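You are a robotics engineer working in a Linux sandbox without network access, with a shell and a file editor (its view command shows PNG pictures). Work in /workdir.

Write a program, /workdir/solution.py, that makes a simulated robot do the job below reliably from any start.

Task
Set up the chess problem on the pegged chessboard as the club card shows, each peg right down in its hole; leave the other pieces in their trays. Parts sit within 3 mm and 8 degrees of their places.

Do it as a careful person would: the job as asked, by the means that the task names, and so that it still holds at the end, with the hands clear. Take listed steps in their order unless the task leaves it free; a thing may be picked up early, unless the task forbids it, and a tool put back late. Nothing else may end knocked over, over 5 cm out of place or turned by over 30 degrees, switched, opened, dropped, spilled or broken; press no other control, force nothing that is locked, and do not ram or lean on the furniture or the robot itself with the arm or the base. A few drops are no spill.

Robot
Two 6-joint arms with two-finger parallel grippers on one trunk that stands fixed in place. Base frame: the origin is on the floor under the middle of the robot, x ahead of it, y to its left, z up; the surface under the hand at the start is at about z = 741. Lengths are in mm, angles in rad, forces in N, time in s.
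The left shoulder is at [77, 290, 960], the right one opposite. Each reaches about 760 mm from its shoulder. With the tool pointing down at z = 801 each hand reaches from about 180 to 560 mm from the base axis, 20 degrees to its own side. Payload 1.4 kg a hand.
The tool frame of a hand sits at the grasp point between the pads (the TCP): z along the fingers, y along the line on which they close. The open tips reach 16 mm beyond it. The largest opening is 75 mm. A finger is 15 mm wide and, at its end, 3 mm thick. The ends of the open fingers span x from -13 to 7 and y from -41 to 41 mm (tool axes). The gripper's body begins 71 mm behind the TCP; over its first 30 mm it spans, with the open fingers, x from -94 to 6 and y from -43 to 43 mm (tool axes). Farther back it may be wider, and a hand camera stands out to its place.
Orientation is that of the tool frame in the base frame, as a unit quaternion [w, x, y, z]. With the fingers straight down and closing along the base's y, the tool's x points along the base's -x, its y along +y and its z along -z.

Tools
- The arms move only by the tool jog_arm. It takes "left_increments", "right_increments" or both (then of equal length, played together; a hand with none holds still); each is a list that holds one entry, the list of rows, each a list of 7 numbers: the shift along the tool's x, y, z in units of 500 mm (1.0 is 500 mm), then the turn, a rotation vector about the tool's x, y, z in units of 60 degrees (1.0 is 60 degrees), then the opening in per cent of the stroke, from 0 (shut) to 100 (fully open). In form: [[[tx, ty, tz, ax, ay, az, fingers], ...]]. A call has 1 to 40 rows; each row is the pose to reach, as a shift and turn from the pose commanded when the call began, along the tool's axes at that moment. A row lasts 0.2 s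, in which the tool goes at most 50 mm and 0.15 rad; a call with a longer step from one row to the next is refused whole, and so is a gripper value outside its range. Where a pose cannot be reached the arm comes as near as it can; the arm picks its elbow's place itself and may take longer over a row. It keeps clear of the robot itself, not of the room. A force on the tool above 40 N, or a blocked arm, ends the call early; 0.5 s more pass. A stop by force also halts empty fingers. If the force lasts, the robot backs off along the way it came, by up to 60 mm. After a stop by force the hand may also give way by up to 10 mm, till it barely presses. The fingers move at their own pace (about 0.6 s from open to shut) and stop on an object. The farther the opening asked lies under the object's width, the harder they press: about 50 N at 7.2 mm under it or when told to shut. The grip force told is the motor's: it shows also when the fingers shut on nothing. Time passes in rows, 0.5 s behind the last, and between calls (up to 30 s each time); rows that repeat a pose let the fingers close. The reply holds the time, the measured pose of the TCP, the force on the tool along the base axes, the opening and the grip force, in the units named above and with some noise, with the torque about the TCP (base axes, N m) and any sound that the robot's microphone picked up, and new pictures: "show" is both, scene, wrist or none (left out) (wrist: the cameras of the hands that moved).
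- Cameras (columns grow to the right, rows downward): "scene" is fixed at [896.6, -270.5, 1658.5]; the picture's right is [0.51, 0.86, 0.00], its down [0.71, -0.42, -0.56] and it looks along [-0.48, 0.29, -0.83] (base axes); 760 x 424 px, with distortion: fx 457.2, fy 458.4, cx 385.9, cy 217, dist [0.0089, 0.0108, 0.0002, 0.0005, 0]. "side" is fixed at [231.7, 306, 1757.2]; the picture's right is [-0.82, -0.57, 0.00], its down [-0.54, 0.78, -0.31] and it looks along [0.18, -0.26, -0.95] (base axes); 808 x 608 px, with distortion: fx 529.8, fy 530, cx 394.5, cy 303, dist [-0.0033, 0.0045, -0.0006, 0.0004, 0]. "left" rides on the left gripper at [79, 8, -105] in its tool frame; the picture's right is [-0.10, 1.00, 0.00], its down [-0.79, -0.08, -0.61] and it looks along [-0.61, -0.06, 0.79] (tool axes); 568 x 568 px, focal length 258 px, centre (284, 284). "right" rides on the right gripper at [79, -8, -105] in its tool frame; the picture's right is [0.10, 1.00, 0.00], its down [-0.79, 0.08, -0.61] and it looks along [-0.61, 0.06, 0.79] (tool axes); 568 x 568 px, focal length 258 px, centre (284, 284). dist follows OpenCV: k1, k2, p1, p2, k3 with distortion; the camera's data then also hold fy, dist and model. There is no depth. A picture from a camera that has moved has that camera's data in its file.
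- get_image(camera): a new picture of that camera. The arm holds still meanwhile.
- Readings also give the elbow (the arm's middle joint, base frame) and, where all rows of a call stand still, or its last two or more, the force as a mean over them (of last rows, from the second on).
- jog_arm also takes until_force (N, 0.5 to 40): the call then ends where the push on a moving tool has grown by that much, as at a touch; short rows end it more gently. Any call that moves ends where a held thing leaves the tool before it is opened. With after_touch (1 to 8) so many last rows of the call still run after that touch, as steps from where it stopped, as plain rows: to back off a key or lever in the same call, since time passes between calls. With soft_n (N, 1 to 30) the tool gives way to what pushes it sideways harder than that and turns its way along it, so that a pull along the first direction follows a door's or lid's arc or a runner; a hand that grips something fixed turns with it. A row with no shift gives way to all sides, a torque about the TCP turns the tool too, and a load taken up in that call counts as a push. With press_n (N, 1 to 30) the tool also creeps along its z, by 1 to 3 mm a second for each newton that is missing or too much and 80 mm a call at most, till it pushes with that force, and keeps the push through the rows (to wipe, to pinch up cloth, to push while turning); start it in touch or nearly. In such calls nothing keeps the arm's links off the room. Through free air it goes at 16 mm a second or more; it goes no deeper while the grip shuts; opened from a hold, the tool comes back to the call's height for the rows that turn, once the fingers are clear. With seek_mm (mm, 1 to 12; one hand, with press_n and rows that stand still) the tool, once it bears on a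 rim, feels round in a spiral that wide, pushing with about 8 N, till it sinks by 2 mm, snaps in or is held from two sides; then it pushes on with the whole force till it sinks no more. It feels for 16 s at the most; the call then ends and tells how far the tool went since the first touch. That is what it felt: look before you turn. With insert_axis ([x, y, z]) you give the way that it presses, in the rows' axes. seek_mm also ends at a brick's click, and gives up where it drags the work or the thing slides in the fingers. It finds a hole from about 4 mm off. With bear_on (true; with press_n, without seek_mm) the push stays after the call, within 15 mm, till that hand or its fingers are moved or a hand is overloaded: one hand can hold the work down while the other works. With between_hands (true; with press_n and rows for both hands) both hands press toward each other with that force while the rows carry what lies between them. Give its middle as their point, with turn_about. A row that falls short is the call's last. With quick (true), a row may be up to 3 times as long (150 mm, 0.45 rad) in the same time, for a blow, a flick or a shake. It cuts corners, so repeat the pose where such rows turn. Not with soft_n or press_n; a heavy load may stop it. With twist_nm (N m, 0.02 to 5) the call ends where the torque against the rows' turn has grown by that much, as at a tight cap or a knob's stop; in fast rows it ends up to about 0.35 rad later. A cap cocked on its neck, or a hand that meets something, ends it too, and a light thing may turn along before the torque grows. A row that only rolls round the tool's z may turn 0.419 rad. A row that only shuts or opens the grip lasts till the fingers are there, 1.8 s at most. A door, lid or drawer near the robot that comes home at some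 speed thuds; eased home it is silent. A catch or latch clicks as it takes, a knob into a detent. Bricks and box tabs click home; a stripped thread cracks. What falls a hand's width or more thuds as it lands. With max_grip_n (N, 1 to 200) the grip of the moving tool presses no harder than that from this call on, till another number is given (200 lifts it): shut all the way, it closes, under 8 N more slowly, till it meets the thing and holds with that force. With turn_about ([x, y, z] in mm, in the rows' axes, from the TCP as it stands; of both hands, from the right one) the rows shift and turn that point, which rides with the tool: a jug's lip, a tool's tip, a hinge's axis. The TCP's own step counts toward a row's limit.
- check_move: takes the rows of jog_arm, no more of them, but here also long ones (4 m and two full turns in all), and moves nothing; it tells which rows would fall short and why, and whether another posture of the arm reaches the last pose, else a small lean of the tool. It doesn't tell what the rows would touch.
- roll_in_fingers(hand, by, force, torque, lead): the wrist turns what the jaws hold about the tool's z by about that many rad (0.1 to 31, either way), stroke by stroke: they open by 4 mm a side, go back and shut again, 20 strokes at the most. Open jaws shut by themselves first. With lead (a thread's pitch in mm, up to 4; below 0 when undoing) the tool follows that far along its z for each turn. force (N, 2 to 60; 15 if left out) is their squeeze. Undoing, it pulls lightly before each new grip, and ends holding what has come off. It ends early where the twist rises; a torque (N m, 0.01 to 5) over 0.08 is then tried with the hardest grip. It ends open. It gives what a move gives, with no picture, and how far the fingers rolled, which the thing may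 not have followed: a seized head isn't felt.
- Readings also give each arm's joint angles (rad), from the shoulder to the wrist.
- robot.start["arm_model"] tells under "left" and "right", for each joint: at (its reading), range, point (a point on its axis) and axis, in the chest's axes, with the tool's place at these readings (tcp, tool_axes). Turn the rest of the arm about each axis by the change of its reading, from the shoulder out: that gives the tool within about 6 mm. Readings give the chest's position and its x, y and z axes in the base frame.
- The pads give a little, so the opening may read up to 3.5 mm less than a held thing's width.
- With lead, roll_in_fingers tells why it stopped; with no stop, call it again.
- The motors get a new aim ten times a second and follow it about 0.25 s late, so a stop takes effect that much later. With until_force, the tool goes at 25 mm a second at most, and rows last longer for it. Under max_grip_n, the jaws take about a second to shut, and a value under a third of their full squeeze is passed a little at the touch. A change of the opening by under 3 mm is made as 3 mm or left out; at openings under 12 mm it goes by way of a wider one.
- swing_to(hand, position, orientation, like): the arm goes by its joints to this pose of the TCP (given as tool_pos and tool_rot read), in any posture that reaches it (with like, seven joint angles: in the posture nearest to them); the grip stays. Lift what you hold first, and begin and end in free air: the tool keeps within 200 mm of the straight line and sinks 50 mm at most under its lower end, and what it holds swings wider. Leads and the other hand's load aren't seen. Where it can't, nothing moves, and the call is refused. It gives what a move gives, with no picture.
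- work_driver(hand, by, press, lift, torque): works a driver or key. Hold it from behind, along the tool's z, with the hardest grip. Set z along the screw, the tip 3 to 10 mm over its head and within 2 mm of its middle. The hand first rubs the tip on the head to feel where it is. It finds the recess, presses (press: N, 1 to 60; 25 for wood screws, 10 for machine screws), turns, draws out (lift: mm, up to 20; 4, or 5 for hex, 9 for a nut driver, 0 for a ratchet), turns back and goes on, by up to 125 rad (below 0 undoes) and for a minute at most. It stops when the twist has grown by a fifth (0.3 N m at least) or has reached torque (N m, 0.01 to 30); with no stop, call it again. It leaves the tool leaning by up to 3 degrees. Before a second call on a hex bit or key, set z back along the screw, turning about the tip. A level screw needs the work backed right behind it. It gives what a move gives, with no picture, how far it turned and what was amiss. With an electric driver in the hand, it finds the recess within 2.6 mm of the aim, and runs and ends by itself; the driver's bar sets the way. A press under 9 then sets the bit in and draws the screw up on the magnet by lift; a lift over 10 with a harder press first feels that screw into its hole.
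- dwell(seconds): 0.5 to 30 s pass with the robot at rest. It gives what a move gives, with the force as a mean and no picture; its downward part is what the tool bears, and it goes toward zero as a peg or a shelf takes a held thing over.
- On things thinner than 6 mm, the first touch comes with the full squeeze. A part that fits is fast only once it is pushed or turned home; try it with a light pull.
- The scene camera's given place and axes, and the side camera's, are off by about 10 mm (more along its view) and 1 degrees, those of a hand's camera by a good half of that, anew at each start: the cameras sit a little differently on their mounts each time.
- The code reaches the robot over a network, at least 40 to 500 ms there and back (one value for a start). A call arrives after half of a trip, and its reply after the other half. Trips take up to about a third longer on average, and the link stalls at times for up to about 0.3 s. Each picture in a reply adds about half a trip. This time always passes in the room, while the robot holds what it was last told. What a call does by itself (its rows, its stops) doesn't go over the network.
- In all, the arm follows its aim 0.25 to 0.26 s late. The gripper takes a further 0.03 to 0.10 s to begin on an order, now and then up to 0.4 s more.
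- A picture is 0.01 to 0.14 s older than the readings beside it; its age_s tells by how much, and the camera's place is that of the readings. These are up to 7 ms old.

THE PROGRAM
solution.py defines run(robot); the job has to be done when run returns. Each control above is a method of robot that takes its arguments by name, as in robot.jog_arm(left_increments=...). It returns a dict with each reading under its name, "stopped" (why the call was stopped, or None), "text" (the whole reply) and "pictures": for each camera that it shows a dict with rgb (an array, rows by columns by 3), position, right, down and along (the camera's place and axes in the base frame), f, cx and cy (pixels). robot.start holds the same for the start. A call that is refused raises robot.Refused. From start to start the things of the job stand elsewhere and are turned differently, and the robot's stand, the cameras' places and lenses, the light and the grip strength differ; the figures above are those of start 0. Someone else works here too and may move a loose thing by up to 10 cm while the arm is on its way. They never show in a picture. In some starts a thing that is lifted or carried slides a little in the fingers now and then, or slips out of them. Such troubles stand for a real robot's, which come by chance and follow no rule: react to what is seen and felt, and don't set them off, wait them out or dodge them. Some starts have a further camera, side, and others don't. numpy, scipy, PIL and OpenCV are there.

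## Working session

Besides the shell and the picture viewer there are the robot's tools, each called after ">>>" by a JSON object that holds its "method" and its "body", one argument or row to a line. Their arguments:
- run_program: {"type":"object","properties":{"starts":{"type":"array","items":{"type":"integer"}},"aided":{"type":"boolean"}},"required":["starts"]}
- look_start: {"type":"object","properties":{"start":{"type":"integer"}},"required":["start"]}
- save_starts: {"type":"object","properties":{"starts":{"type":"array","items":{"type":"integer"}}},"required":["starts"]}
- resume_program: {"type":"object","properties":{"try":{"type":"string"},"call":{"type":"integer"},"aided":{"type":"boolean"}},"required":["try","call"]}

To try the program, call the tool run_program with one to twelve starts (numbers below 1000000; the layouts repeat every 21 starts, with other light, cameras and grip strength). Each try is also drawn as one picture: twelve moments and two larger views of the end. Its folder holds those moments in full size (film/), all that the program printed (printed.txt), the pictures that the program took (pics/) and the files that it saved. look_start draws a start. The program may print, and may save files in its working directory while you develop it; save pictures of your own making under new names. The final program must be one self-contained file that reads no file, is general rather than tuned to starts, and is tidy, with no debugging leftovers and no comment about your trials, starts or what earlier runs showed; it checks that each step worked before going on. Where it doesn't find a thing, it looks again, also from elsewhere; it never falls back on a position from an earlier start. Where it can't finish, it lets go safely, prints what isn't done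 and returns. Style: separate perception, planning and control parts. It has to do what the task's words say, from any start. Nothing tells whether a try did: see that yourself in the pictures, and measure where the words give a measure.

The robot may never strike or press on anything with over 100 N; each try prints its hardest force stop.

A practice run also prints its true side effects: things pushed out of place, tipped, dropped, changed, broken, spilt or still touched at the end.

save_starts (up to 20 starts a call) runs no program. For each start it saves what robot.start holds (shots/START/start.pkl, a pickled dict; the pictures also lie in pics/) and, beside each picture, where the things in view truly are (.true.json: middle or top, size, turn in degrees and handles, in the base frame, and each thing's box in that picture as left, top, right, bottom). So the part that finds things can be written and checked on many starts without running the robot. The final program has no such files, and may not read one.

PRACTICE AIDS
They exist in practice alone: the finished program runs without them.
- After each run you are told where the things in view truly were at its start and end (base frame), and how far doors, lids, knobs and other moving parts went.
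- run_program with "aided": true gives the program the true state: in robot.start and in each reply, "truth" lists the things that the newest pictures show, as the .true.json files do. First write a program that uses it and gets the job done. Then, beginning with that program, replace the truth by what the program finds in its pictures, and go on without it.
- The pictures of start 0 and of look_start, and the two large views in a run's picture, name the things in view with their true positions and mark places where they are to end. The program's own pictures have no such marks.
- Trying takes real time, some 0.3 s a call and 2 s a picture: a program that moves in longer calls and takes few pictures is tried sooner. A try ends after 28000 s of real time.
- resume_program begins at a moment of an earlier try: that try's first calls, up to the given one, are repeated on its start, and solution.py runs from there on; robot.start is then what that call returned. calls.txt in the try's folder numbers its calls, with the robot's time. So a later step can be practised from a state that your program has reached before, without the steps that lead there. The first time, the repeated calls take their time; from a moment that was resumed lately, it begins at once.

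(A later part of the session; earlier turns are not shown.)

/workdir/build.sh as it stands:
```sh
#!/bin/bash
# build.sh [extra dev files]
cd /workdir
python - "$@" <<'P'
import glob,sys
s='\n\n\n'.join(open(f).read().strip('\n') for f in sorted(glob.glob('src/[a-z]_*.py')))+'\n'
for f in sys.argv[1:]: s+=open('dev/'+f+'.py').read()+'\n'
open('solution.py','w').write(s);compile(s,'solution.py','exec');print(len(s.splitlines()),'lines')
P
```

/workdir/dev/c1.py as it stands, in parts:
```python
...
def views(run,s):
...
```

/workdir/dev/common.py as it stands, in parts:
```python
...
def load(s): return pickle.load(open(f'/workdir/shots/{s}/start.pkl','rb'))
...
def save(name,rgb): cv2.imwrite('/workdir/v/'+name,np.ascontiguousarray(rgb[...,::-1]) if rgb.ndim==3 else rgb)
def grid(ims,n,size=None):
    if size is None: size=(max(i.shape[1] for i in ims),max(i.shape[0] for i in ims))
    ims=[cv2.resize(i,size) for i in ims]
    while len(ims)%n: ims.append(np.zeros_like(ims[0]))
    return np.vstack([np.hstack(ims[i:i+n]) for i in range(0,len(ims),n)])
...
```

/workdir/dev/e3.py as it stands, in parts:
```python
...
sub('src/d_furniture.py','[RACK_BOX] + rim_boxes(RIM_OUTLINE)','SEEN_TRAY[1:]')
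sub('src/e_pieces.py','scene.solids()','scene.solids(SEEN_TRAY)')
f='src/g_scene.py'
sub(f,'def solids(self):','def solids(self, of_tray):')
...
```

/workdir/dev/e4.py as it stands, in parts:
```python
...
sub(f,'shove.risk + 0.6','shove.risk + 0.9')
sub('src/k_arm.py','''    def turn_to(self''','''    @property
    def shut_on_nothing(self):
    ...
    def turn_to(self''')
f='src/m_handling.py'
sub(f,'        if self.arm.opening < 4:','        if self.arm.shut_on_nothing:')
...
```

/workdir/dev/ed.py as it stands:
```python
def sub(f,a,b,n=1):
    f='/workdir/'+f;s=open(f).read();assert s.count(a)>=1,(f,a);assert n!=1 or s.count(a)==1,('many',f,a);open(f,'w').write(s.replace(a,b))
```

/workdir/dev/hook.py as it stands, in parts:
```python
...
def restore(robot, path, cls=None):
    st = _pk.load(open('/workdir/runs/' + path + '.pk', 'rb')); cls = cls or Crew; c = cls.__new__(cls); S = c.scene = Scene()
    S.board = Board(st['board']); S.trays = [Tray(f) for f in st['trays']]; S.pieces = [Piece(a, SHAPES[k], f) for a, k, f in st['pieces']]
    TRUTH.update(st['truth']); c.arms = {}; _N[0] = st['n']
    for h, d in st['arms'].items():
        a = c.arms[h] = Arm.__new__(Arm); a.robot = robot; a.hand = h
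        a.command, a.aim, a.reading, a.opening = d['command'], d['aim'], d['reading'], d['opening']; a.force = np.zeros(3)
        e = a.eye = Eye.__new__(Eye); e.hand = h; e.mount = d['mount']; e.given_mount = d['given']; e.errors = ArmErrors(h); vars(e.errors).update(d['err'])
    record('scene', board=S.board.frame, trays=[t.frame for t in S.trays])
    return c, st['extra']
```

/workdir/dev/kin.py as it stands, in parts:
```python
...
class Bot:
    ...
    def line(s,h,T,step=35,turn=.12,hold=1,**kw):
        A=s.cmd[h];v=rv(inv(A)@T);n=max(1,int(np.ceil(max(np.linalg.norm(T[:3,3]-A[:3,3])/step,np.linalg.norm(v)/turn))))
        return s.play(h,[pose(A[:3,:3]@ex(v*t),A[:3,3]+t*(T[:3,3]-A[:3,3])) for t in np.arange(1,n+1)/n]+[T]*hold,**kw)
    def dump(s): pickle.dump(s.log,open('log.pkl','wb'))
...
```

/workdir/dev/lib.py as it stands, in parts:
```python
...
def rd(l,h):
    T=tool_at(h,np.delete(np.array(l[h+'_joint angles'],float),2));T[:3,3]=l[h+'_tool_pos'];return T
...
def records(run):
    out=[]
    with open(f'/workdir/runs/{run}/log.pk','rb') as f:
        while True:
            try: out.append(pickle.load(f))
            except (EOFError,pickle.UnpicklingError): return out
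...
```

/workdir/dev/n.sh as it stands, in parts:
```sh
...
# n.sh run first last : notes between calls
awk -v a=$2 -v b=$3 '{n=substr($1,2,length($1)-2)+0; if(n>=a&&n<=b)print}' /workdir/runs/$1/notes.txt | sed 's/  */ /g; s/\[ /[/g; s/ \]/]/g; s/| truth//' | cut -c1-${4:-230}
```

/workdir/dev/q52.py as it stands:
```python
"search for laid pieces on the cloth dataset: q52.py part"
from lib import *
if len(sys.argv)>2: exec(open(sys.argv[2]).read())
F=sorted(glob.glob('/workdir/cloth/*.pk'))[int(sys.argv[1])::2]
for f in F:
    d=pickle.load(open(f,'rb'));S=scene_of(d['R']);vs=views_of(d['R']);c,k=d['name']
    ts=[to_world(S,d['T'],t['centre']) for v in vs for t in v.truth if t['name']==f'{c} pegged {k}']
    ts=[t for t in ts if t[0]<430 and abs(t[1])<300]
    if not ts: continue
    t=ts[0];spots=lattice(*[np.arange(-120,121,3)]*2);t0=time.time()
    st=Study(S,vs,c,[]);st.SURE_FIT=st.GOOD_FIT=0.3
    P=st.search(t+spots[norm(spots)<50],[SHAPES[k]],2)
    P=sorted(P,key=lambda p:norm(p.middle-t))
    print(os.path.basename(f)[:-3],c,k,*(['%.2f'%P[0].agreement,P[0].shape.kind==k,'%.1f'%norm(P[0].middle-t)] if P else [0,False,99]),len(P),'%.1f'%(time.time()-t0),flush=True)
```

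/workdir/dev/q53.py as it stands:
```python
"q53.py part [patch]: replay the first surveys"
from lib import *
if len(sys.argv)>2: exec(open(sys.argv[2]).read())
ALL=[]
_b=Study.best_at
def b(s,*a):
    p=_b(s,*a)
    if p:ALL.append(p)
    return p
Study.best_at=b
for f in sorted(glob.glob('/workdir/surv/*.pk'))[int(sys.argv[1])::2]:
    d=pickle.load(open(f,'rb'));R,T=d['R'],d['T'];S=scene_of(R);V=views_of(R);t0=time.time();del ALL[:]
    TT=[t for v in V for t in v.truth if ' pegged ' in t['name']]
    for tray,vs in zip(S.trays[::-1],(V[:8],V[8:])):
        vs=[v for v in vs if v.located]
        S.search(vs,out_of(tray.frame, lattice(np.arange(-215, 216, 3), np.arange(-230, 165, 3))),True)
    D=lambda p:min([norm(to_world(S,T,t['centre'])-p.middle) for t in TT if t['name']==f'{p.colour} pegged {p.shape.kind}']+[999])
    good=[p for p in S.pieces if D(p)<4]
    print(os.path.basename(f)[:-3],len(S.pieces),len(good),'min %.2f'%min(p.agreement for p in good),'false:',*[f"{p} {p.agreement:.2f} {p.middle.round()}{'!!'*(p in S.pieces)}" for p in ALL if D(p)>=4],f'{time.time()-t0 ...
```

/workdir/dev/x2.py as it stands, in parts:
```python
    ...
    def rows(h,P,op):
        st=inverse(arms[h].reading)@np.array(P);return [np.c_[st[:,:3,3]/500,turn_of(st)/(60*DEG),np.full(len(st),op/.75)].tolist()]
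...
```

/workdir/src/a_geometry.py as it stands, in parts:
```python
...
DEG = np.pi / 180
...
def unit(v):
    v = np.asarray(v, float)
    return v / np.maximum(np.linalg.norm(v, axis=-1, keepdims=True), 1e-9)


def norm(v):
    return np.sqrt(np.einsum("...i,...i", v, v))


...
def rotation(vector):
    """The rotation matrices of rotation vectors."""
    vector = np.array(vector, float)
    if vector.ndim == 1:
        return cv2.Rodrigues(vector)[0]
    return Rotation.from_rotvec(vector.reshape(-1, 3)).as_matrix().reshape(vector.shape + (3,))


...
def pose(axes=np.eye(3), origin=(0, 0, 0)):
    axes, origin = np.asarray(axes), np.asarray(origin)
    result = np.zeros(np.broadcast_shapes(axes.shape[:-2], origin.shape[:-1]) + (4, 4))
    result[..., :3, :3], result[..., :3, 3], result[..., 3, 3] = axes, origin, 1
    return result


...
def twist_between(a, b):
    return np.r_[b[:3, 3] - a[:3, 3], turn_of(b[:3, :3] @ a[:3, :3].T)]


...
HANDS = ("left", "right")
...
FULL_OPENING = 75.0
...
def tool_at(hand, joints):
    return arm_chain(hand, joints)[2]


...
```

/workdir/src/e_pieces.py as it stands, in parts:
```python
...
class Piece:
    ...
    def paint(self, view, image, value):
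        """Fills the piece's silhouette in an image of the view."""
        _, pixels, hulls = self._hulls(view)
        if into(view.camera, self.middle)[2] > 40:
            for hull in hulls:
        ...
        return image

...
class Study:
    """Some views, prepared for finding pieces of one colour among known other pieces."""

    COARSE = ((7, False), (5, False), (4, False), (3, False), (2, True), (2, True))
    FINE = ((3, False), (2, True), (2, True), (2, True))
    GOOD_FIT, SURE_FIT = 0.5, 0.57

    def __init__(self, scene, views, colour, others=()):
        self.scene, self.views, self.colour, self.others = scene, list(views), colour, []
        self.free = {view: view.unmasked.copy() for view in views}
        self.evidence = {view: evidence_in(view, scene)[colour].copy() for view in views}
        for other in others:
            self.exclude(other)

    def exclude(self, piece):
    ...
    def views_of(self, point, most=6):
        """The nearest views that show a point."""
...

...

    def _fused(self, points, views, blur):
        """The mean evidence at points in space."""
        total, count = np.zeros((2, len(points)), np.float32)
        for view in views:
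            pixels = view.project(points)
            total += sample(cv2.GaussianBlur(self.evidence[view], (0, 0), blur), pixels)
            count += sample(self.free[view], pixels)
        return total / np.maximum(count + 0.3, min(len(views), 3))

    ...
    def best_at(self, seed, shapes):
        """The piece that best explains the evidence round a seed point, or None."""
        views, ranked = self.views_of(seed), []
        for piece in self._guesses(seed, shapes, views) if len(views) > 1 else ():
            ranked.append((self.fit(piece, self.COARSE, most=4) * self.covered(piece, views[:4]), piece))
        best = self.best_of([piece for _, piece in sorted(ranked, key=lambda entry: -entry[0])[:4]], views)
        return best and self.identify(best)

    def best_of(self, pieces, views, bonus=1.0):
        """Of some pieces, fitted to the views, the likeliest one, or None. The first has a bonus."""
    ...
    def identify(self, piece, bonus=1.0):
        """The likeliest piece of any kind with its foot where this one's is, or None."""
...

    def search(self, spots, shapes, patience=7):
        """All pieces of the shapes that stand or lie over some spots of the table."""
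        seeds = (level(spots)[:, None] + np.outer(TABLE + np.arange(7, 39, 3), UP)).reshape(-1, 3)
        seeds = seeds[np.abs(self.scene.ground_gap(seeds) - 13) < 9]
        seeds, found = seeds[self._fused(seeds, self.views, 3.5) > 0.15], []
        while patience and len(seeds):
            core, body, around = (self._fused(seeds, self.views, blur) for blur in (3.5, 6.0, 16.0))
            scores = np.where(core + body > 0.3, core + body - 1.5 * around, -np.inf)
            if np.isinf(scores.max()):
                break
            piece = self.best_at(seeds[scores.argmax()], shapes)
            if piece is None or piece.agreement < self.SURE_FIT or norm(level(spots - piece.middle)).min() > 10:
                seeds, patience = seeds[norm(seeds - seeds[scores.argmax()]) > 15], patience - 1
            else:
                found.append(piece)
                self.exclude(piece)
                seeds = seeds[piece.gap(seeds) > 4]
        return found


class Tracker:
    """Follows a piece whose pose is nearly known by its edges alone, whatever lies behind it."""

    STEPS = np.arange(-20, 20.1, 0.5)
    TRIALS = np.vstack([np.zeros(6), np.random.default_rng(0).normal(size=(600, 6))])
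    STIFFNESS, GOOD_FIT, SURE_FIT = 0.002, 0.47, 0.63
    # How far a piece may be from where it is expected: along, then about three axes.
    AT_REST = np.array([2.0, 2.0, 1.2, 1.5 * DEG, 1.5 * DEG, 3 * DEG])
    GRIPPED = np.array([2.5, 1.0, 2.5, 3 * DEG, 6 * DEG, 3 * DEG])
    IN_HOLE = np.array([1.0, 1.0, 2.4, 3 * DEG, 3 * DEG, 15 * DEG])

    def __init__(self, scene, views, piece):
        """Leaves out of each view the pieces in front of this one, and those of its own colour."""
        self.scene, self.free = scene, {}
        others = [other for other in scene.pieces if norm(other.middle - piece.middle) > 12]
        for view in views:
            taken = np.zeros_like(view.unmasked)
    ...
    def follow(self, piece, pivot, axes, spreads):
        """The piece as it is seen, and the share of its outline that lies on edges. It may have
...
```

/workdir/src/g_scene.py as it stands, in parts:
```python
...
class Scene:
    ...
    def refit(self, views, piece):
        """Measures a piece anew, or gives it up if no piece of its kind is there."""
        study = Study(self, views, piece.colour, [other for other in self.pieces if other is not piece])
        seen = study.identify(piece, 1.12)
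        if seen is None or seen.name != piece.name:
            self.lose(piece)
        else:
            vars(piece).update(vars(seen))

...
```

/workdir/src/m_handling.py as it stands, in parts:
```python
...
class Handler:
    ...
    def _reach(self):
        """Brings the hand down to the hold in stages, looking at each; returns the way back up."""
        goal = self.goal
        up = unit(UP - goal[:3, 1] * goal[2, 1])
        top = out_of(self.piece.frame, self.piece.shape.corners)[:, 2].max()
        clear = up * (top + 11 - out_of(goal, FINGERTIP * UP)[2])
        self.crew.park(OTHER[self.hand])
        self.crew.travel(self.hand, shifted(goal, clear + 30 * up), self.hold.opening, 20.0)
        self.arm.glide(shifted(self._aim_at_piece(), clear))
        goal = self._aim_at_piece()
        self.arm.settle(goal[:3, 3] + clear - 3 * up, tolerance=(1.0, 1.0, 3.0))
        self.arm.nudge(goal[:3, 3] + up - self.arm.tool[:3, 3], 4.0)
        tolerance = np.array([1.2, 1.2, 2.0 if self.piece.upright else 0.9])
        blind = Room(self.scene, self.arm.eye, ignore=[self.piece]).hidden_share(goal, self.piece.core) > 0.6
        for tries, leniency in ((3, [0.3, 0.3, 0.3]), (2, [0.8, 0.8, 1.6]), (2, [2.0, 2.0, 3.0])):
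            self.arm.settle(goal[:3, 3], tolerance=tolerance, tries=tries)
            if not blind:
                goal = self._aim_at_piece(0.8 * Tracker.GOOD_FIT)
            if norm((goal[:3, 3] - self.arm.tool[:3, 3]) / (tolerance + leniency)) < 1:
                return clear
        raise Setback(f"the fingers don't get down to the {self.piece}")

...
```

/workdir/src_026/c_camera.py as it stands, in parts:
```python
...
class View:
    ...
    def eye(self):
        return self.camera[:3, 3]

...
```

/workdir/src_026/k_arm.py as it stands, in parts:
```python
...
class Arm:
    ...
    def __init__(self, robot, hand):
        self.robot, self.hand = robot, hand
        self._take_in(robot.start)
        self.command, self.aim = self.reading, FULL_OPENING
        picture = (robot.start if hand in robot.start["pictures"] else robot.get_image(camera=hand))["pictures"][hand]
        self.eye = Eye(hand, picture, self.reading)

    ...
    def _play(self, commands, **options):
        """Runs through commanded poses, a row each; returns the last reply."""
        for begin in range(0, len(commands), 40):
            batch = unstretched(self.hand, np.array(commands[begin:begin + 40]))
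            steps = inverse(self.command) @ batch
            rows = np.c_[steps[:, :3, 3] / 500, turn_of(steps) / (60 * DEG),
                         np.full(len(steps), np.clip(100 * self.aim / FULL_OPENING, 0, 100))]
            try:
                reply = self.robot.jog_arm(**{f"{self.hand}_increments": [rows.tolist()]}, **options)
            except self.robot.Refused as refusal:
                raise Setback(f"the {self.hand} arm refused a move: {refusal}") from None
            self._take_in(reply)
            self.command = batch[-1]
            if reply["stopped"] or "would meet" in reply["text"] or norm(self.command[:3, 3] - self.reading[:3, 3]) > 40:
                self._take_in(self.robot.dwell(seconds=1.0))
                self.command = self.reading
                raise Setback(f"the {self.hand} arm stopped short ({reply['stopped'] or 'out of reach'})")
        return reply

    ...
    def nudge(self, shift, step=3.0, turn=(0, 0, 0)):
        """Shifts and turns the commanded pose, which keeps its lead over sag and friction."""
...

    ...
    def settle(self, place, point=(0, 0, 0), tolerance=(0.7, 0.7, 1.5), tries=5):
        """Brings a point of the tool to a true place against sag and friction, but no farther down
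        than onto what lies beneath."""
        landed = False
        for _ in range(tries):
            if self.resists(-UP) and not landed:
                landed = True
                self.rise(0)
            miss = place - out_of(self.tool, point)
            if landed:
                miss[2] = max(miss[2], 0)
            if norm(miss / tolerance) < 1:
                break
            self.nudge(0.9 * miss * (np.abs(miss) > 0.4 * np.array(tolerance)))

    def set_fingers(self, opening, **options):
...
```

```bash
cd /workdir; cp -r src src_028; cd dev; export OMP_NUM_THREADS=1 OPENBLAS_NUM_THREADS=1; python - <<'E'
from ed import sub
sub('src/e_pieces.py','''        best = self.best_of([piece for _, piece in sorted(ranked, key=lambda entry: -entry[0])[:4]], views)
        return best and self.identify(best)
''','''        pieces = [piece for _, piece in sorted(ranked, key=lambda entry: -entry[0])[:4]]
        best = self.best_of(pieces, views)
        if best is None or best.agreement < Tracker.SURE_FIT:
            pieces = [self.on_edges(piece, views[:4]) for piece in pieces[:2] if piece.agreement > self.GOOD_FIT / 2]
            best = self.best_of(pieces + [best] * (best is not None), views)
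        return best and self.identify(best)

    def on_edges(self, piece, views):
        """The piece moved onto sharp edges nearby, as its shadow may pass for evidence."""
        return Tracker(self.scene, views, piece).follow(piece, piece.middle, np.eye(3), Tracker.ROUGHLY_KNOWN)[0]
''')
sub('src/e_pieces.py','''    GRIPPED = np''','''    ROUGHLY_KNOWN = np.array([3.0, 3.0, 2.5, 5 * DEG, 5 * DEG, 5 * DEG])
    GRIPPED = np''')
sub('src/e_pieces.py','''    def _fused(self''','''    def is_sure(self, piece):
        """Whether a fitted piece lies on edges and stands out from what is round it well enough."""
        contrasts = []
        for view in self.views_of(piece.middle):
            inside = piece.paint(view, np.zeros_like(view.unmasked), 1)
            around = cv2.dilate(inside, np.ones((11, 11), np.uint8)) - inside
            contrasts.append(cv2.mean(self.evidence[view], inside)[0] - cv2.mean(self.evidence[view], around)[0])
        return bool(contrasts) and piece.agreement + 0.15 * np.mean(contrasts) > 0.7

    def _fused(self''')
sub('src/e_pieces.py','piece is None or piece.agreement < self.SURE_FIT or','piece is None or not self.is_sure(piece) or')
sub('src/e_pieces.py','    GOOD_FIT, SURE_FIT = 0.5, 0.57\n','    GOOD_FIT = 0.5\n')
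sub('src/g_scene.py','seen = study.identify(piece, 1.12)','seen = study.identify(study.on_edges(piece, views), 1.12)')
E
grep -n "SURE_FIT" ../src/*.py; sed -i 's/;st.SURE_FIT=st.GOOD_FIT=0.3//' q52.py
(python q52.py 0 > /tmp/a0 & python q52.py 1 > /tmp/a1; wait); cat /tmp/a0 /tmp/a1 | sort -k4,4n > /tmp/v52; head -9 /tmp/v52; echo; awk '$6>3&&$6<99' /tmp/v52;  (python q53.py 0 > /tmp/b0 & python q53.py 1 > /tmp/b1; wait); cat /tmp/b0 /tmp/b1 | sort
```

```text
../src/e_pieces.py:264:        if best is None or best.agreement < Tracker.SURE_FIT:
../src/e_pieces.py:315:    STIFFNESS, GOOD_FIT, SURE_FIT = 0.002, 0.47, 0.63
../src/e_pieces.py:387:            if swing == 0 or most < self.SURE_FIT:
023_start13_898 white knight 0 False 99 0 2.4
023_start16_200 black rook 0 False 99 0 0.5
025_start16_99 black rook 0 False 99 0 0.5
026_start16_97 black rook 0 False 99 0 0.5
028_start100_103 black rook 0 False 99 0 0.4
028_start106_87 black king 0.58 True 0.9 1 1.6
023_start6_349 white knight 0.66 True 0.7 1 0.8
023_start14_77 black king 0.69 True 1.0 1 0.9
025_start13_366 white knight 0.69 True 2.7 1 0.8

026_start13 12 12 min 0.69 false: 20s
026_start16 12 12 min 0.63 false: white knight 0.52 [724. 604. 757.] white knight 0.52 [727. 602. 752.] 38s
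026_start21 12 12 min 0.71 false: 37s
026_start26 12 12 min 0.67 false: 38s
026_start31 12 12 min 0.67 false: 32s
026_start38 12 12 min 0.67 false: 19s
026_start39 12 12 min 0.70 false: 40s
026_start40 12 12 min 0.72 false: 39s
026_start6 12 12 min 0.70 false: 37s
028_start100 12 12 min 0.68 false: 34s
028_start101 12 12 min 0.68 false: 20s
028_start102 12 12 min 0.57 false: 59s
028_start103 12 12 min 0.56 false: 40s
028_start104 12 12 min 0.64 false: 48s
028_start105 12 12 min 0.66 false: 44s
028_start106 12 12 min 0.68 false: 54s
028_start107 12 12 min 0.67 false: 44s
028_start108 12 12 min 0.68 false: white knight 0.53 [702. 580. 750.] white knight 0.53 [696. 596. 754.] white knight 0.53 [706. 607. 748.] 40s
028_start109 12 12 min 0.71 false: 21s
028_start110 12 12 min 0.68 false: 41s
028_start29 12 12 min 0.61 false: 31s
```

```bash
cd /workdir; for s in 29 101 107; do echo == $s; grep -B9 -m1 "SETBACK the fingers don't" runs/028_start$s/notes.txt | sed 's/  */ /g; s/\[ /[/g; s/ \]/]/g' | cut -c1-250 | grep -v found; done; for s in 100 101 107; do echo == $s; grep -B7 -E "SETBACK.*in the fingers" runs/028_start$s/notes.txt | sed 's/  */ /g; s/\[ /[/g; s/ \]/]/g' | cut -c1-250 | grep -v found; done
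```

```text
== 29
[60] ADVANCE h8 0 surprises 0 cpu 33
[68] PLAN T black king [679.2 -211.6 753.] tilt 93 head 73 | truth d[-0.3 -0.3 -2.] tilt 93 @68 risk 6.1 right s 41 open 38 [677.2 -211.2 765.2] tilt 43 head 59 roll -1 skew 15 pad [3.4 0. 13.9] to [349.1 -33.8 749.4]
[70] locate r aim True [-5.8 4.3 -0.7 0.1 -0.1 0.2]
[70] aim 0.70 shift [0.5 1.8 -0.1] togo [5.8 -2. -54.5] lead [-1. 0.8 -2.7]
[72] locate r aim False [0. 0. 0. 0. 0. 0.]
[72] aim 0.77 shift [3.1 0.9 0.9] togo [4.1 -0.4 -20.5] lead [0.2 1.4 -1.8]
[82] aim 0.74 shift [0.5 2.1 -0.3] togo [0.8 1.2 -0.4] lead [-0.9 -0.8 -2.3]
[85] aim 0.71 shift [0.8 2.4 0.2] togo [2.4 1.5 2.2] lead [-0.2 -0.5 1.2]
[88] aim 0.78 shift [0.2 2.7 -0.7] togo [-0. 1. -4.7] lead [-1.4 -0.2 -2.7]
[88] SETBACK the fingers don't get down to the black king
== 101
[56] ADVANCE h8 0 surprises 0 cpu 30
[64] PLAN T black king [626.4 -231. 757.1] tilt 85 head -149 | truth d[0.2 -0.5 0.1] tilt 86 @64 risk 3.7 right s 41 open 31 [617.4 -236.4 768.3] tilt 25 head 31 roll 0 skew 0 pad [0.9 0. 11.4] to [327. 41.6 749.4]
[66] aim 0.72 shift [0.3 0.1 -0.4] togo [-1.1 1. -57.1] lead [-1.1 -1.2 -2.]
[68] aim 0.70 shift [0.6 0.1 -0.4] togo [1.3 0.9 -26.4] lead [0.1 -0.8 -3.6]
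[76] aim 0.72 shift [0.1 -0.2 -0.3] togo [0.4 -0.8 1.] lead [0.5 -0. -0.3]
[79] aim 0.71 shift [0.3 -0.1 -0.3] togo [-2.7 -1. -3.3] lead [-0.4 -0.5 -1.]
[82] aim 0.73 shift [0.1 -0.2 -0.3] togo [-3.2 -1.1 -2.7] lead [-2.3 -1. -2.2]
[82] SETBACK the fingers don't get down to the black king
== 107
[61] ADVANCE h8 0 surprises 0 cpu 39
[69] PLAN T black king [563.2 -245. 754.1] tilt 93 head 176 | truth d[-0.8 0.8 -0.9] tilt 93 @69 risk 5.6 right s 4.0 open 18 [594.9 -247.2 768.5] tilt 13 head -4 roll 0 skew 0 pad [4.2 -0. 12.4] to [318.2 69.3 749.4]
[71] aim 0.60 shift [0.4 -0.1 -0.5] togo [2. -2.6 -56.7] lead [1.3 -1.2 -1.]
[73] aim 0.60 shift [0.4 -0.1 -0.4] togo [-1.4 0.1 -26.7] lead [0.2 -1.8 -3.3]
[80] aim 0.50 shift [0.4 -0.1 -0.3] togo [1.7 1.7 3.6] lead [0.9 -0.7 0.8]
[83] aim 0.52 shift [0.3 -0.1 -0.3] togo [1.1 1.6 0.6] lead [1.6 -1. 0.3]
[86] aim 0.59 shift [0.3 -0.2 -0.5] togo [-2.4 0.5 -3.] lead [-1. -0.9 -2.9]
[86] SETBACK the fingers don't get down to the black king
== 100
== 101
== 107
```

```bash
cd /workdir/dev; export OMP_NUM_THREADS=1 OPENBLAS_NUM_THREADS=1; cat cl.py; python cl.py 028_start101 68 83; python cl.py 028_start29 72 89;  python cl.py 028_start107 73 87
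```

```text
"cl.py run first last: calls"
from lib import *
R=records(sys.argv[1])
for r in R:
    if r['kind']=='call' and int(sys.argv[2])<=r['call']<=int(sys.argv[3]) and r['name']=='jog_arm':
        h=[k for k in r['kw'] if 'incr' in k][0].split('_')[0];rows=np.array(r['kw'][h+'_increments'][0]);T=rd(r['reply'],h);q=r['reply']
        print(r['call'],h[0],len(rows),'cmd',(T[:3,:3]@rows[-1,:3]*500).round(1),'at',T[:3,3],f"t{-np.arcsin(T[2,0])/DEG:.0f} h{bearing(-T[:3,0])/DEG:.0f}",'F',np.round(q[h+'_contact_force']),'w',q[h+'_grip_width'],q['stopped'] or '')
69 r 3 cmd [ 1.2  0.8 -4.3] at [ 615.6 -219.6  786.2] t27 h32 F [-6. -0.  1.] w 31.9 
70 r 2 cmd [1.3 0.4 1.3] at [ 618.3 -219.3  787.7] t27 h32 F [-6. -1.  1.] w 31.9 
71 r 2 cmd [-1.1 -0.   0. ] at [ 615.2 -219.8  784.2] t26 h32 F [ 4. -0. -0.] w 31.9 
72 r 3 cmd [1.6 0.6 3.1] at [ 620.4 -218.4  790.8] t27 h32 F [-5. -1.  0.] w 31.9 
73 r 3 cmd [-3.  -0.7 -2.8] at [ 614.  -219.7  783.7] t26 h32 F [ 5. -0. -0.] w 31.9 
74 r 6 cmd [  3.    0.7 -16.7] at [ 618.3 -219.1  770.2] t27 h32 F [-6. -1.  1.] w 31.9 
75 r 3 cmd [-1.2  0.  -3.8] at [ 616.7 -219.1  765.8] t27 h32 F [-1. -0. -0.] w 31.9 
77 r 2 cmd [ 0.  -0.7  0.9] at [ 615.1 -219.3  764.2] t26 h32 F [ 6. -0. -2.] w 31.9 
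78 r 3 cmd [ 2.1 -0.5  2.4] at [ 620.  -219.8  769.7] t27 h32 F [-5. -1.  1.] w 31.9 
80 r 3 cmd [-2.4 -0.9 -2.9] at [ 616.1 -220.2  765.1] t26 h32 F [ 2.  1. -0.] w 31.9 
81 r 2 cmd [ 1.2 -0.6  1.2] at [ 620.4 -220.6  769.2] t27 h32 F [-5.  0.  1.] w 31.9 
83 r 7 cmd [-0.  -0.  27.2] at [ 619.1 -221.2  792.5] t27 h32 F [ 8.  1. -2.] w 31.9 
73 r 3 cmd [-0.5 -0.5  0. ] at [ 682.8 -225.4  790.1] t44 h59 F [-3.  0.  1.] w 38.0 
74 r 3 cmd [ 0.1 -1.2 -0. ] at [ 684.  -227.1  790.6] t44 h59 F [-3.  0.  1.] w 38.0 
75 r 2 cmd [ 0.2  0.4 -1.1] at [ 683.8 -226.5  788.9] t44 h59 F [-4.  0.  1.] w 38.0 
76 r 2 cmd [ 0.5 -0.2  0. ] at [ 684.1 -226.5  789.4] t44 h59 F [-3.  0.  0.] w 38.0 
77 r 2 cmd [-0.8 -0.3  0. ] at [ 682.  -227.4  786.4] t44 h59 F [-4. -0.  1.] w 38.0 
78 r 6 cmd [  1.7   0.5 -15.5] at [ 683.6 -225.9  773.3] t44 h59 F [1. 0. 0.] w 38.0 
79 r 3 cmd [-0.  -1.1 -3. ] at [ 683.6 -226.9  770.5] t44 h59 F [-3.  1.  1.] w 38.0 
80 r 3 cmd [-0.  -0.3 -0.5] at [ 683.6 -226.9  770.5] t44 h59 F [-4.  0.  1.] w 38.0 
81 r 3 cmd [-0.  -0.3 -0.5] at [ 685.1 -226.9  770.1] t45 h59 F [-6.  0.  1.] w 38.0 
83 r 2 cmd [-0.3  1.  -0.3] at [ 683.7 -226.1  767.9] t44 h59 F [ 4. -2.  1.] w 38.0 
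84 r 2 cmd [-0.2 -0.2  2. ] at [ 683.8 -226.6  768.6] t44 h59 F [ 3.  0. -0.] w 38.0 
86 r 3 cmd [0.2 1.1 2. ] at [ 683.5 -225.2  770.5] t44 h59 F [ 4. -0. -1.] w 38.0 
87 r 2 cmd [ 0.4 -0.2  0.3] at [ 685.7 -226.   774.8] t45 h60 F [-2. -0.  2.] w 38.0 
89 r 7 cmd [-2.9 -0.4 27.7] at [ 681.4 -226.9  798.1] t44 h59 F [-1.  0. -1.] w 38.0 
74 r 3 cmd [-1.2  0.  -4.9] at [ 574.3 -227.6  780.3] t14 h-2 F [ 2. -0.  1.] w 17.6 
75 r 2 cmd [ 0.8 -0.   2.7] at [ 575.2 -228.   781.8] t15 h-3 F [-3. -1. -0.] w 17.6 
76 r 6 cmd [ -0.    0.3 -18.7] at [ 576.7 -227.9  767.8] t14 h-3 F [-1.  0.  0.] w 17.6 
77 r 3 cmd [-1.2  0.  -5.1] at [ 573.1 -228.1  759. ] t14 h-3 F [-1. -0.  0.] w 17.6 
78 r 3 cmd [ 2.1 -0.   2.8] at [ 578.2 -227.7  764.1] t15 h-3 F [-6. -1.  1.] w 17.6 
79 r 3 cmd [-2.5  0.  -1.7] at [ 573.9 -228.7  759.4] t14 h-3 F [ 4.  1. -1.] w 17.6 
81 r 3 cmd [1.5 1.5 3.2] at [ 576.2 -227.2  764.1] t15 h-3 F [-2. -1.  0.] w 17.6 
82 r 2 cmd [-0.6  0.  -0.8] at [ 573.8 -226.8  762.3] t14 h-2 F [ 4.  0. -0.] w 17.6 
84 r 2 cmd [1.  1.5 0.6] at [ 575.6 -225.8  764. ] t15 h-2 F [-3. -2.  0.] w 17.6 
85 r 2 cmd [-0.5  0.5 -0.7] at [ 577.  -225.1  765.1] t15 h-2 F [-0. -1.  0.] w 17.6 
87 r 7 cmd [ 0.  -0.1 27.9] at [ 577.4 -225.8  788. ] t14 h-2 F [ 4. -1. -1.] w 17.6 
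```

```bash
cd /workdir/dev; export OMP_NUM_THREADS=1 OPENBLAS_NUM_THREADS=1; mkdir -p ../calls; cat > ex_calls.py <<'E'
from lib import *
for run in sys.argv[1:]:
    R=records(run);O=[]
    for r in R:
        if r['kind']=='call' and r['name']=='jog_arm':
            h=[k for k in r['kw'] if 'incr' in k][0].split('_')[0];rows=np.array(r['kw'][h+'_increments'][0]);T=rd(r['reply'],h)
            O.append(dict(n=r['call'],k='jog',h=h,rows=rows,T=T,cmd=T[:3,:3]@rows[-1,:3]*500,F=np.array(r['reply'][h+'_contact_force']),t=r['reply']['time'],q=np.array(r['reply'][h+'_joint angles']),w=r['reply'][h+'_grip_width']))
        if r['kind']=='view':O.append(dict(n=r['n'],k='view',h=r['hand'],T=r['reading'],tag=r['tag']))
    pickle.dump(sorted(O,key=lambda o:o['n']),open(f'/workdir/calls/{run}.pk','wb'))
E
(python ex_calls.py $(ls ../runs | grep -E "^028") &  python ex_calls.py $(ls ../runs | grep -E "^026"); wait)
cat > q57.py <<'E'
from lib import *
for f in sorted(glob.glob('/workdir/calls/*.pk')):
    O=pickle.load(open(f,'rb'));D=[];G=[]
    for a,b in zip(O,O[1:]):
        if a['h']!=b['h']:continue
        if a['k']=='jog' and b['k']=='view' and norm(a['cmd'])<6:D.append(norm((b['T']-a['T'])[:3,3]))
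        if b['k']=='jog' and 1<norm(b['cmd'])<5 and norm(b['rows'][-1,3:6])<1e-4:G.append((b['T']-a['T'])[:3,3]@b['cmd']/norm(b['cmd'])**2)
    print(os.path.basename(f),'drift',np.percentile(D,[50,75,90,98]),'gain',len(G),np.percentile(G,[10,25,50,75,90]))
E
python q57.py
```

```text
026_start13.pk drift [0.25 0.34 0.4  0.48] gain 98 [0.53 0.8  1.05 1.34 1.98]
026_start16.pk drift [0.42 0.55 0.65 0.71] gain 177 [0.19 0.63 1.   1.46 1.97]
026_start21.pk drift [0.29 0.35 0.44 0.54] gain 109 [0.33 0.82 1.12 1.57 2.1 ]
026_start26.pk drift [0.29 0.38 0.48 0.93] gain 107 [0.31 0.61 0.93 1.25 2.16]Traceback (most recent call last):
  File "/workdir/dev/q57.py", line 8, in <module>
    print(os.path.basename(f),'drift',np.percentile(D,[50,75,90,98]),'gain',len(G),np.percentile(G,[10,25,50,75,90]))
                                      ~~~~~~~~~~~~~^^^^^^^^^^^^^^^^^
    return _quantile_unchecked(
        a, q, axis, out, overwrite_input, method, keepdims, weights)
    return _ureduce(a,
                    func=_quantile_ureduce_func,
    ...<5 lines>...
                    overwrite_input=overwrite_input,
                    method=method)
    r = func(a, **kwargs)
    result = _quantile(arr,
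                       quantiles=q,
    ...<2 lines>...
                       out=out,
                       weights=wgt)
    slices_having_nans = np.isnan(arr[-1, ...])
                                  ~~~^^^^^^^^^
IndexError: index -1 is out of bounds for axis 0 with size 0
```

```bash
cd /workdir/dev; export OMP_NUM_THREADS=1 OPENBLAS_NUM_THREADS=1; grep -n "^def \|^class " ../src/a_geometry.py; cat > q58.py <<'E'
from lib import *
X=[]
def J(h,q):
    T=tool_at(h,q);return np.array([twist_between(T,tool_at(h,q+1e-4*e))/1e-4 for e in np.eye(6)]).T
for k,f in enumerate(sorted(glob.glob('/workdir/calls/*.pk'))):
    O=pickle.load(open(f,'rb'));last={};prev={}
    for b in O:
        if b['k']!='jog':continue
        h=b['h'];a=last.get(h);last[h]=b
        if a is None:continue
        q=np.delete(b['q'],2);Ji=np.linalg.inv(J(h,q));dc=Ji@np.r_[b['cmd'],b['T'][:3,:3]@b['rows'][-1,3:6]*60*DEG]
        if 0.2<norm(b['cmd'])<6 and norm(b['rows'][-1,3:6])<1e-4 and b['w']>25 and h in prev:
            X.append(np.r_[k,dc,q-np.delete(a['q'],2),prev[h]])
        prev[h]=dc
X=np.array(X);np.save('q58.npy',X);print(X.shape)
ims=[]
for j in range(4):
    im=np.full((380,380,3),255,'u1');cv2.line(im,(0,380),(380,0),(200,200,200));cv2.line(im,(190,0),(190,380),(200,200,200));cv2.line(im,(0,190),(380,190),(200,200,200))
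    for x in X:cv2.circle(im,(int(190+x[1+j]*9000),int(190-(x[7+j]+np.random.uniform(-4e-4,4e-4))*9000)),1,(255,0,0) if x[13+j]>0 else (0,0,255),-1)
    ims.append(im)
save('q50.png',grid(ims,4,(380,380)))
E
python q58.py
```

```text
24:def unit(v):
29:def norm(v):
33:def level(v):
38:def angle_between(a, b):
42:def rotation(vector):
50:def about(axis, angle):
54:def turn_of(matrix):
59:def aligning(a, b):
64:def pose(axes=np.eye(3), origin=(0, 0, 0)):
71:def inverse(frame):
76:def shifted(frame, shift):
80:def out_of(frame, points):
85:def into(frame, points):
90:def carried(frames, points):
95:def placed(frame, balls, margin=0.0):
100:def twisted(frame, twist):
105:def twist_between(a, b):
109:def bearing(v):
113:def lattice(xs, ys, zs=(0.0,)):
141:def mirrored(hand, frame):
146:def shoulder(hand):
150:def arm_chain(hand, joints):
164:def tool_at(hand, joints):
168:def joints_for(hand, tool):
189:def unstretched(hand, tools):
200:def facing(heading, tilt=0.0):
(751, 19)
```

View /workdir/v/q50.png

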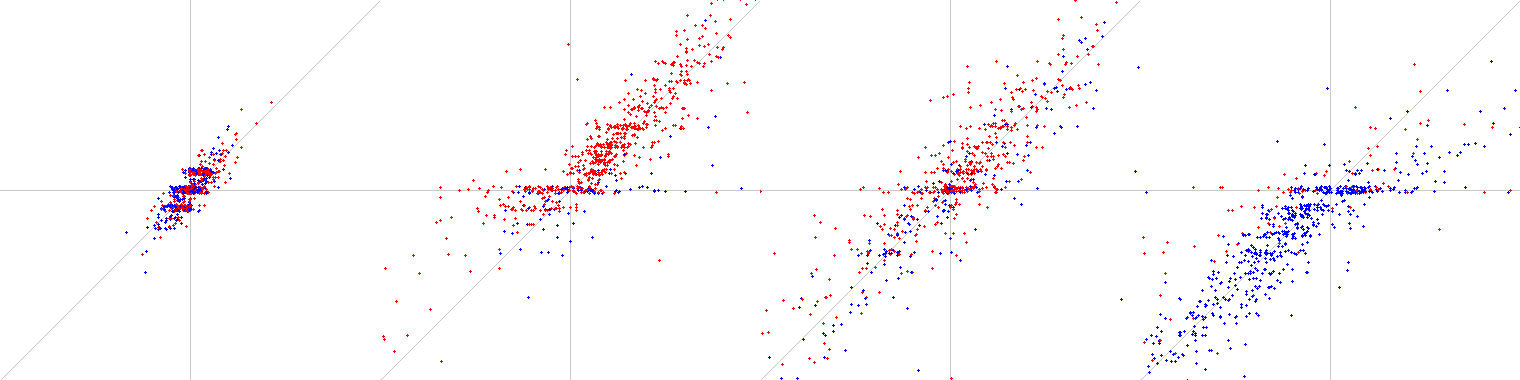

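```bash
cd /workdir/dev; export OMP_NUM_THREADS=1 OPENBLAS_NUM_THREADS=1; cat > q59.py <<'E'
from lib import *
X=[]
for k,f in enumerate(sorted(glob.glob('/workdir/calls/*.pk'))):
    O=[o for o in pickle.load(open(f,'rb')) if o['k']=='jog'];Y=[]
    for h in HANDS:
        P=[o for o in O if o['h']==h]
        if len(P)<30:continue
        C=np.eye(4);Cs=[]
        for o in P:C=C@pose(rotation(o['rows'][-1,3:6]*60*DEG),o['rows'][-1,:3]*500);Cs.append(C)
        Cs=np.array(Cs);A=Cs[:,:3,3];B=np.array([o['T'][:3,3] for o in P]);U,_,Vt=np.linalg.svd((B-B.mean(0)).T@(A-A.mean(0)));R=U@Vt
        Cs=pose(R,B.mean(0)-R@A.mean(0))@Cs;L=Cs[:,:3,3]-B
        for i in range(2,len(P)):
            b=P[i]
            if 0.2<norm(b['cmd'])<5 and norm(b['rows'][-1,3:6])<1e-4 and norm(L[i])<12 and abs(b['F'][2])<6:
                Y.append(np.r_[b['cmd'],L[i-1],B[i]-B[i-1],unit(P[i-1]['cmd']+1e-9),P[i-1]['F'],k])
    if not Y:continue
    Y=np.array(Y);X.append(Y);c=np.linalg.lstsq(np.c_[Y[:,:3].ravel(),Y[:,3:6].ravel()],Y[:,6:9].ravel(),rcond=None)[0]
    print(os.path.basename(f),len(Y),c,'lead sd',Y[:,3:6].std(0),'res0',(Y[:,6:9]-Y[:,:3]).std(0),'res',(Y[:,6:9]-c[0]*Y[:,:3]-c[1]*Y[:,3:6]).std(0))
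Y=np.vstack(X)
for cols in ([0,1,2],[0,1,2,3,4,5],[0,1,2,3,4,5,12,13,14],[0,1,2,3,4,5,9,10,11,12,13,14]):
    A=np.c_[Y[:,cols],np.ones(len(Y))];c=np.linalg.lstsq(A,Y[:,6:9],rcond=None)[0];print(c.T,(Y[:,6:9]-A@c).std(0))
E
python q59.py
```

```text
026_start13.pk 145 [0.91 0.34] lead sd [0.98 0.69 1.3 ] res0 [0.74 0.46 1.13] res [0.71 0.46 1.  ]
026_start16.pk 251 [0.9  0.29] lead sd [1.12 0.75 2.08] res0 [0.77 0.54 1.53] res [0.75 0.51 1.41]
026_start21.pk 160 [0.98 0.48] lead sd [0.75 0.64 1.52] res0 [0.84 0.46 1.48] res [0.69 0.46 1.29]
026_start26.pk 143 [1.1  0.14] lead sd [2.03 0.7  1.63] res0 [0.97 0.54 1.55] res [0.95 0.52 1.47]
026_start31.pk 157 [0.98 0.44] lead sd [0.96 0.66 1.63] res0 [0.97 0.62 1.57] res [0.85 0.54 1.42]
026_start38.pk 142 [0.87 0.47] lead sd [0.79 0.68 1.22] res0 [0.72 0.52 1.19] res [0.64 0.48 1.02]
026_start39.pk 59 [0.87 0.24] lead sd [0.58 0.9  1.43] res0 [0.54 0.56 1.09] res [0.53 0.59 1.  ]
026_start40.pk 147 [0.9 0.2] lead sd [1.1  0.88 1.93] res0 [0.83 0.54 1.36] res [0.8  0.52 1.3 ]
026_start6.pk 128 [0.9  0.48] lead sd [0.72 0.76 1.53] res0 [0.86 0.47 1.33] res [0.76 0.48 1.11]
028_start100.pk 187 [0.99 0.43] lead sd [0.88 0.63 1.6 ] res0 [0.85 0.54 1.47] res [0.74 0.5  1.31]
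028_start101.pk 174 [1.06 0.3 ] lead sd [1.5  1.14 1.67] res0 [0.95 0.64 1.6 ] res [0.89 0.65 1.42]
028_start102.pk 248 [0.85 0.24] lead sd [0.97 0.72 1.8 ] res0 [0.82 0.58 1.44] res [0.85 0.57 1.34]
028_start103.pk 162 [0.96 0.14] lead sd [1.19 0.98 1.74] res0 [0.85 0.54 1.35] res [0.85 0.53 1.32]
028_start104.pk 121 [0.85 0.4 ] lead sd [0.88 0.65 1.47] res0 [0.72 0.52 1.2 ] res [0.68 0.48 1.  ]
028_start105.pk 136 [0.95 0.68] lead sd [0.8  0.64 1.46] res0 [1.01 0.64 1.58] res [0.79 0.52 1.29]
028_start106.pk 136 [0.88 0.46] lead sd [0.65 0.6  1.6 ] res0 [0.71 0.53 1.33] res [0.63 0.51 1.13]
028_start107.pk 184 [0.89 0.46] lead sd [0.72 0.82 1.32] res0 [0.73 0.66 1.15] res [0.65 0.61 0.99]
028_start108.pk 170 [0.91 0.38] lead sd [0.85 0.62 1.33] res0 [0.72 0.53 1.16] res [0.68 0.46 1.05]
028_start109.pk 84 [0.84 0.35] lead sd [0.6  0.72 0.99] res0 [0.5  0.36 0.83] res [0.45 0.36 0.65]
028_start110.pk 151 [0.89 0.31] lead sd [0.89 0.85 1.07] res0 [0.69 0.58 0.99] res [0.64 0.58 0.88]
028_start29.pk 151 [0.91 0.39] lead sd [0.75 0.66 1.5 ] res0 [0.69 0.48 1.2 ] res [0.62 0.45 1.05]
[[ 1.26  0.08  0.08  0.13]
 [ 0.03  1.1  -0.01 -0.03]
 [ 0.73  0.12  0.93 -0.03]] [0.74 0.55 1.19]
[[ 1.17  0.07  0.08  0.22  0.03 -0.01  0.12]
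 [ 0.01  1.01 -0.01  0.03  0.24  0.   -0.02]
 [ 0.66  0.07  0.84 -0.05  0.09  0.33 -0.08]] [0.72 0.52 1.09]
[[ 1.15  0.07  0.08  0.23  0.03 -0.01  0.04  0.    0.05  0.11]
 [ 0.    1.   -0.01  0.03  0.25 -0.    0.01  0.05 -0.   -0.01]
 [ 0.61  0.06  0.83 -0.01  0.1   0.3   0.07  0.01  0.03 -0.08]] [0.71 0.51 1.08]
[[ 1.13  0.07  0.09  0.21  0.02  0.01  0.07  0.11 -0.1   0.04  0.01  0.03  0.08]
 [-0.    1.   -0.01  0.03  0.24  0.   -0.01  0.02 -0.01  0.    0.05 -0.01 -0.01]
 [ 0.57  0.07  0.85 -0.03  0.09  0.33  0.05  0.05 -0.19  0.07  0.01 -0.01 -0.12]] [0.71 0.51 1.07]
```

```bash
cd /workdir/dev; export OMP_NUM_THREADS=1 OPENBLAS_NUM_THREADS=1; cat >> q59.py <<'E'
for ax in range(3):
    for name,m in (('same',Y[:,ax]*Y[:,9+ax]>0),('rev',Y[:,ax]*Y[:,9+ax]<0)):
        for lo,hi in ((0.2,0.8),(0.8,1.6),(1.6,5)):
            s=m&(abs(Y[:,ax])>lo)&(abs(Y[:,ax])<hi)&(abs(Y[:,9+ax])>0.3);print(ax,name,lo,s.sum(),np.percentile(Y[s,6+ax]/Y[s,ax],[10,25,50,75,90]))
E
python q59.py | tail -18
```

```text
0 same 0.2 244 [-0.09  0.4   1.36  2.48  3.9 ]
0 same 0.8 143 [0.2  0.58 1.24 1.8  2.27]
0 same 1.6 51 [0.39 0.68 0.96 1.23 1.47]
0 rev 0.2 245 [-0.54  0.    1.01  2.03  2.78]
0 rev 0.8 277 [0.4  0.95 1.51 1.93 2.42]
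0 rev 1.6 148 [0.67 1.2  1.62 1.92 2.26]
1 same 0.2 249 [0.   0.74 1.55 2.28 3.22]
1 same 0.8 112 [0.35 0.68 0.94 1.39 1.89]
1 same 1.6 37 [0.45 0.67 0.81 1.03 1.16]
1 rev 0.2 262 [-0.38  0.    1.05  1.84  2.45]
1 rev 0.8 144 [0.53 0.84 1.25 1.65 2.17]
1 rev 1.6 29 [0.72 0.91 1.17 1.56 1.76]
2 same 0.2 93 [-0.35  0.3   1.22  1.89  4.52]
2 same 0.8 537 [0.13 0.47 0.91 1.48 1.94]
2 same 1.6 1142 [0.45 0.76 0.95 1.15 1.34]
2 rev 0.2 71 [-0.86 -0.07  0.65  2.45  3.25]
2 rev 0.8 183 [0.   0.31 1.28 2.31 3.16]
2 rev 1.6 270 [0.36 0.78 1.48 2.06 2.52]
```

```bash
cd /workdir/dev; python - <<'E'
from ed import sub
sub('src/k_arm.py','''        self.command, self.aim = self.reading, FULL_OPENING
''','''        self.command, self.last_shift, self.aim = self.reading, np.zeros(3), FULL_OPENING
''')
sub('src/k_arm.py','''            self.command = batch[-1]
''','''            self.command, self.last_shift = batch[-1], (batch[-1] - self.command)[:3, 3]
''')
sub('src/k_arm.py','''            self.nudge(0.9 * miss * (np.abs(miss) > 0.4 * np.array(tolerance)))
''','''            gain = np.where(miss * self.last_shift > 0, 0.85, 0.6)  # The arm overshoots on turning back.
            self.nudge(gain * miss * (np.abs(miss) > 0.4 * np.array(tolerance)))
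''')
sub('src/m_handling.py','''        for tries, leniency in ((3, [0.3, 0.3, 0.3]), (2, [0.8, 0.8, 1.6]), (2, [2.0, 2.0, 3.0])):
            self.arm.settle(goal[:3, 3], tolerance=tolerance, tries=tries)
''','''        for leniency in np.array([[0.3, 0.3, 0.3], [0.8, 0.8, 1.6], [2.0, 2.0, 3.0]]):
            self.arm.settle(goal[:3, 3], tolerance=tolerance + leniency / 3, tries=3)
''')
sub('dev/hook.py','a.force = np.zeros(3)','a.force = np.zeros(3); a.last_shift = np.zeros(3)')
E
cd ..; for s in 100 101 107 104; do echo == $s; cat runs/028_start$s/printed.txt | cut -c1-200; done;  grep -B8 -A3 -m1 "SETBACK the peg\|SETBACK.*can't be set" runs/028_start102/notes.txt | sed 's/  */ /g; s/\[ /[/g; s/ \]/]/g' | cut -c1-250; cat runs/028_start102/printed.txt
```

```text
== 100
Looking again, as the left arm stopped short (stopped in row 4 (left hand): the held thing left the tool; the commanded pose is now the measured one).
The problem is set up.
stock h8: Tp T H h7: H e8: H g7: Tp H h6: T H d5: T H ! H g2: H g1: H inspect cpu 351
== 101
Looking again, as the fingers don't get down to the black king.
Looking again, as the left arm stopped short (stopped in row 4 (left hand): the held thing left the tool; the commanded pose is now the measured one).
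The problem is set up.
stock h8: T ! T H h7: H e8: T H g7: H h6: H d5: H ! T H g2: H g1: T H inspect cpu 327
== 107
Looking again, as the fingers don't get down to the black king.
Looking again, as the right arm stopped short (stopped in row 4 (right hand): the held thing left the tool; the commanded pose is now the measured one).
The problem is set up.
stock h8: Tp ! Tp ! Tp H h7: H e8: H H g7: H h6: H d5: T H g2: H miss miss g1: T H inspect cpu 377
== 104
Looking again, as things round the black rook aren't where they were.
The problem is set up.
stock h8: T H h7: H e8: H ! H g7: H h6: T H d5: H g2: H g1: H inspect cpu 230
[456] held 0.66/0.66 open 10.6 pivot [-2.6 0.1 6.1] gamma 58 out -1 dtip [-0.1 -0. 0.4] tilt 8 tip [0.6 -1. 0.7] | truth d[3.6 -0.6 -0.8] tilt 23 @456
[460] held 0.65/0.65 open 10.6 pivot [-2.8 0.1 6.3] gamma 57 out -1 dtip [-0.5 0.1 0.7] tilt 7 tip [1.5 -0.8 0.7] | truth d[4.3 -0.5 -1.8] tilt 23 @460
[463] held 0.64/0.62 open 10.6 pivot [-2.6 -0. 6.3] gamma 57 out -1 dtip [0.1 -0. -0.] tilt 7 tip [-0.3 0.1 1.9] | truth d[3.4 -0.7 -1.6] tilt 23 @463
[470] held 0.55/0.69 open 10.6 pivot [-4.1 0.3 8.2] gamma 72 out -0 dtip [2.1 -0.3 -5.7] tilt 21 tip [-2.1 0.7 -1.] | truth d[4.1 0.4 -0.6] tilt 26 @470
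[470] ENTER FAILED
[474] held 0.67/0.67 open 10.6 pivot [-3.9 0.1 7.9] gamma 73 out -1 dtip [0.4 -0. -0.9] tilt 22 tip [-6. -0.2 1.7] | truth d[3.8 -0.6 -1.1] tilt 27 @474
[477] held 0.81/0.81 open 10.6 pivot [-4.4 0.2 8.8] gamma 75 out -0 dtip [-0.2 -0. 0.] tilt 22 tip [1.8 -2.1 36.9] | truth d[4.3 -0.6 -0.8] tilt 25 @477
[481] held 0.63/0.64 open 10.6 pivot [-2.5 0. 5.8] gamma 78 out -0 dtip [2.3 -0.4 -4.9] tilt 28 tip [-7.1 3.1 15.3] | truth d[0.3 -0.5 -0.3] tilt 28 @481
[481] SETBACK the black pawn can't be set in as it is held
[481] RECOVER the black pawn can't be set in as it is held
[485] locate r lay True [3. -3.5 -3. -0.3 -0.3 -0.2]
[489] laid black pawn [349.3 24.4 752.4] tilt 85 head -30 | truth d[-1.4 7.4 2.4] tilt 100 @489
Looking again, as the black pawn can't be set in as it is held.
The problem is set up.
stock e8: H miss H h8: T H h7: H g7: H miss miss miss ! T H h6: T H d5: T H g2: T H miss g1: H inspect cpu 436
```

```bash
cd /workdir; ./build.sh hook trace
```

```text
3084 lines
```

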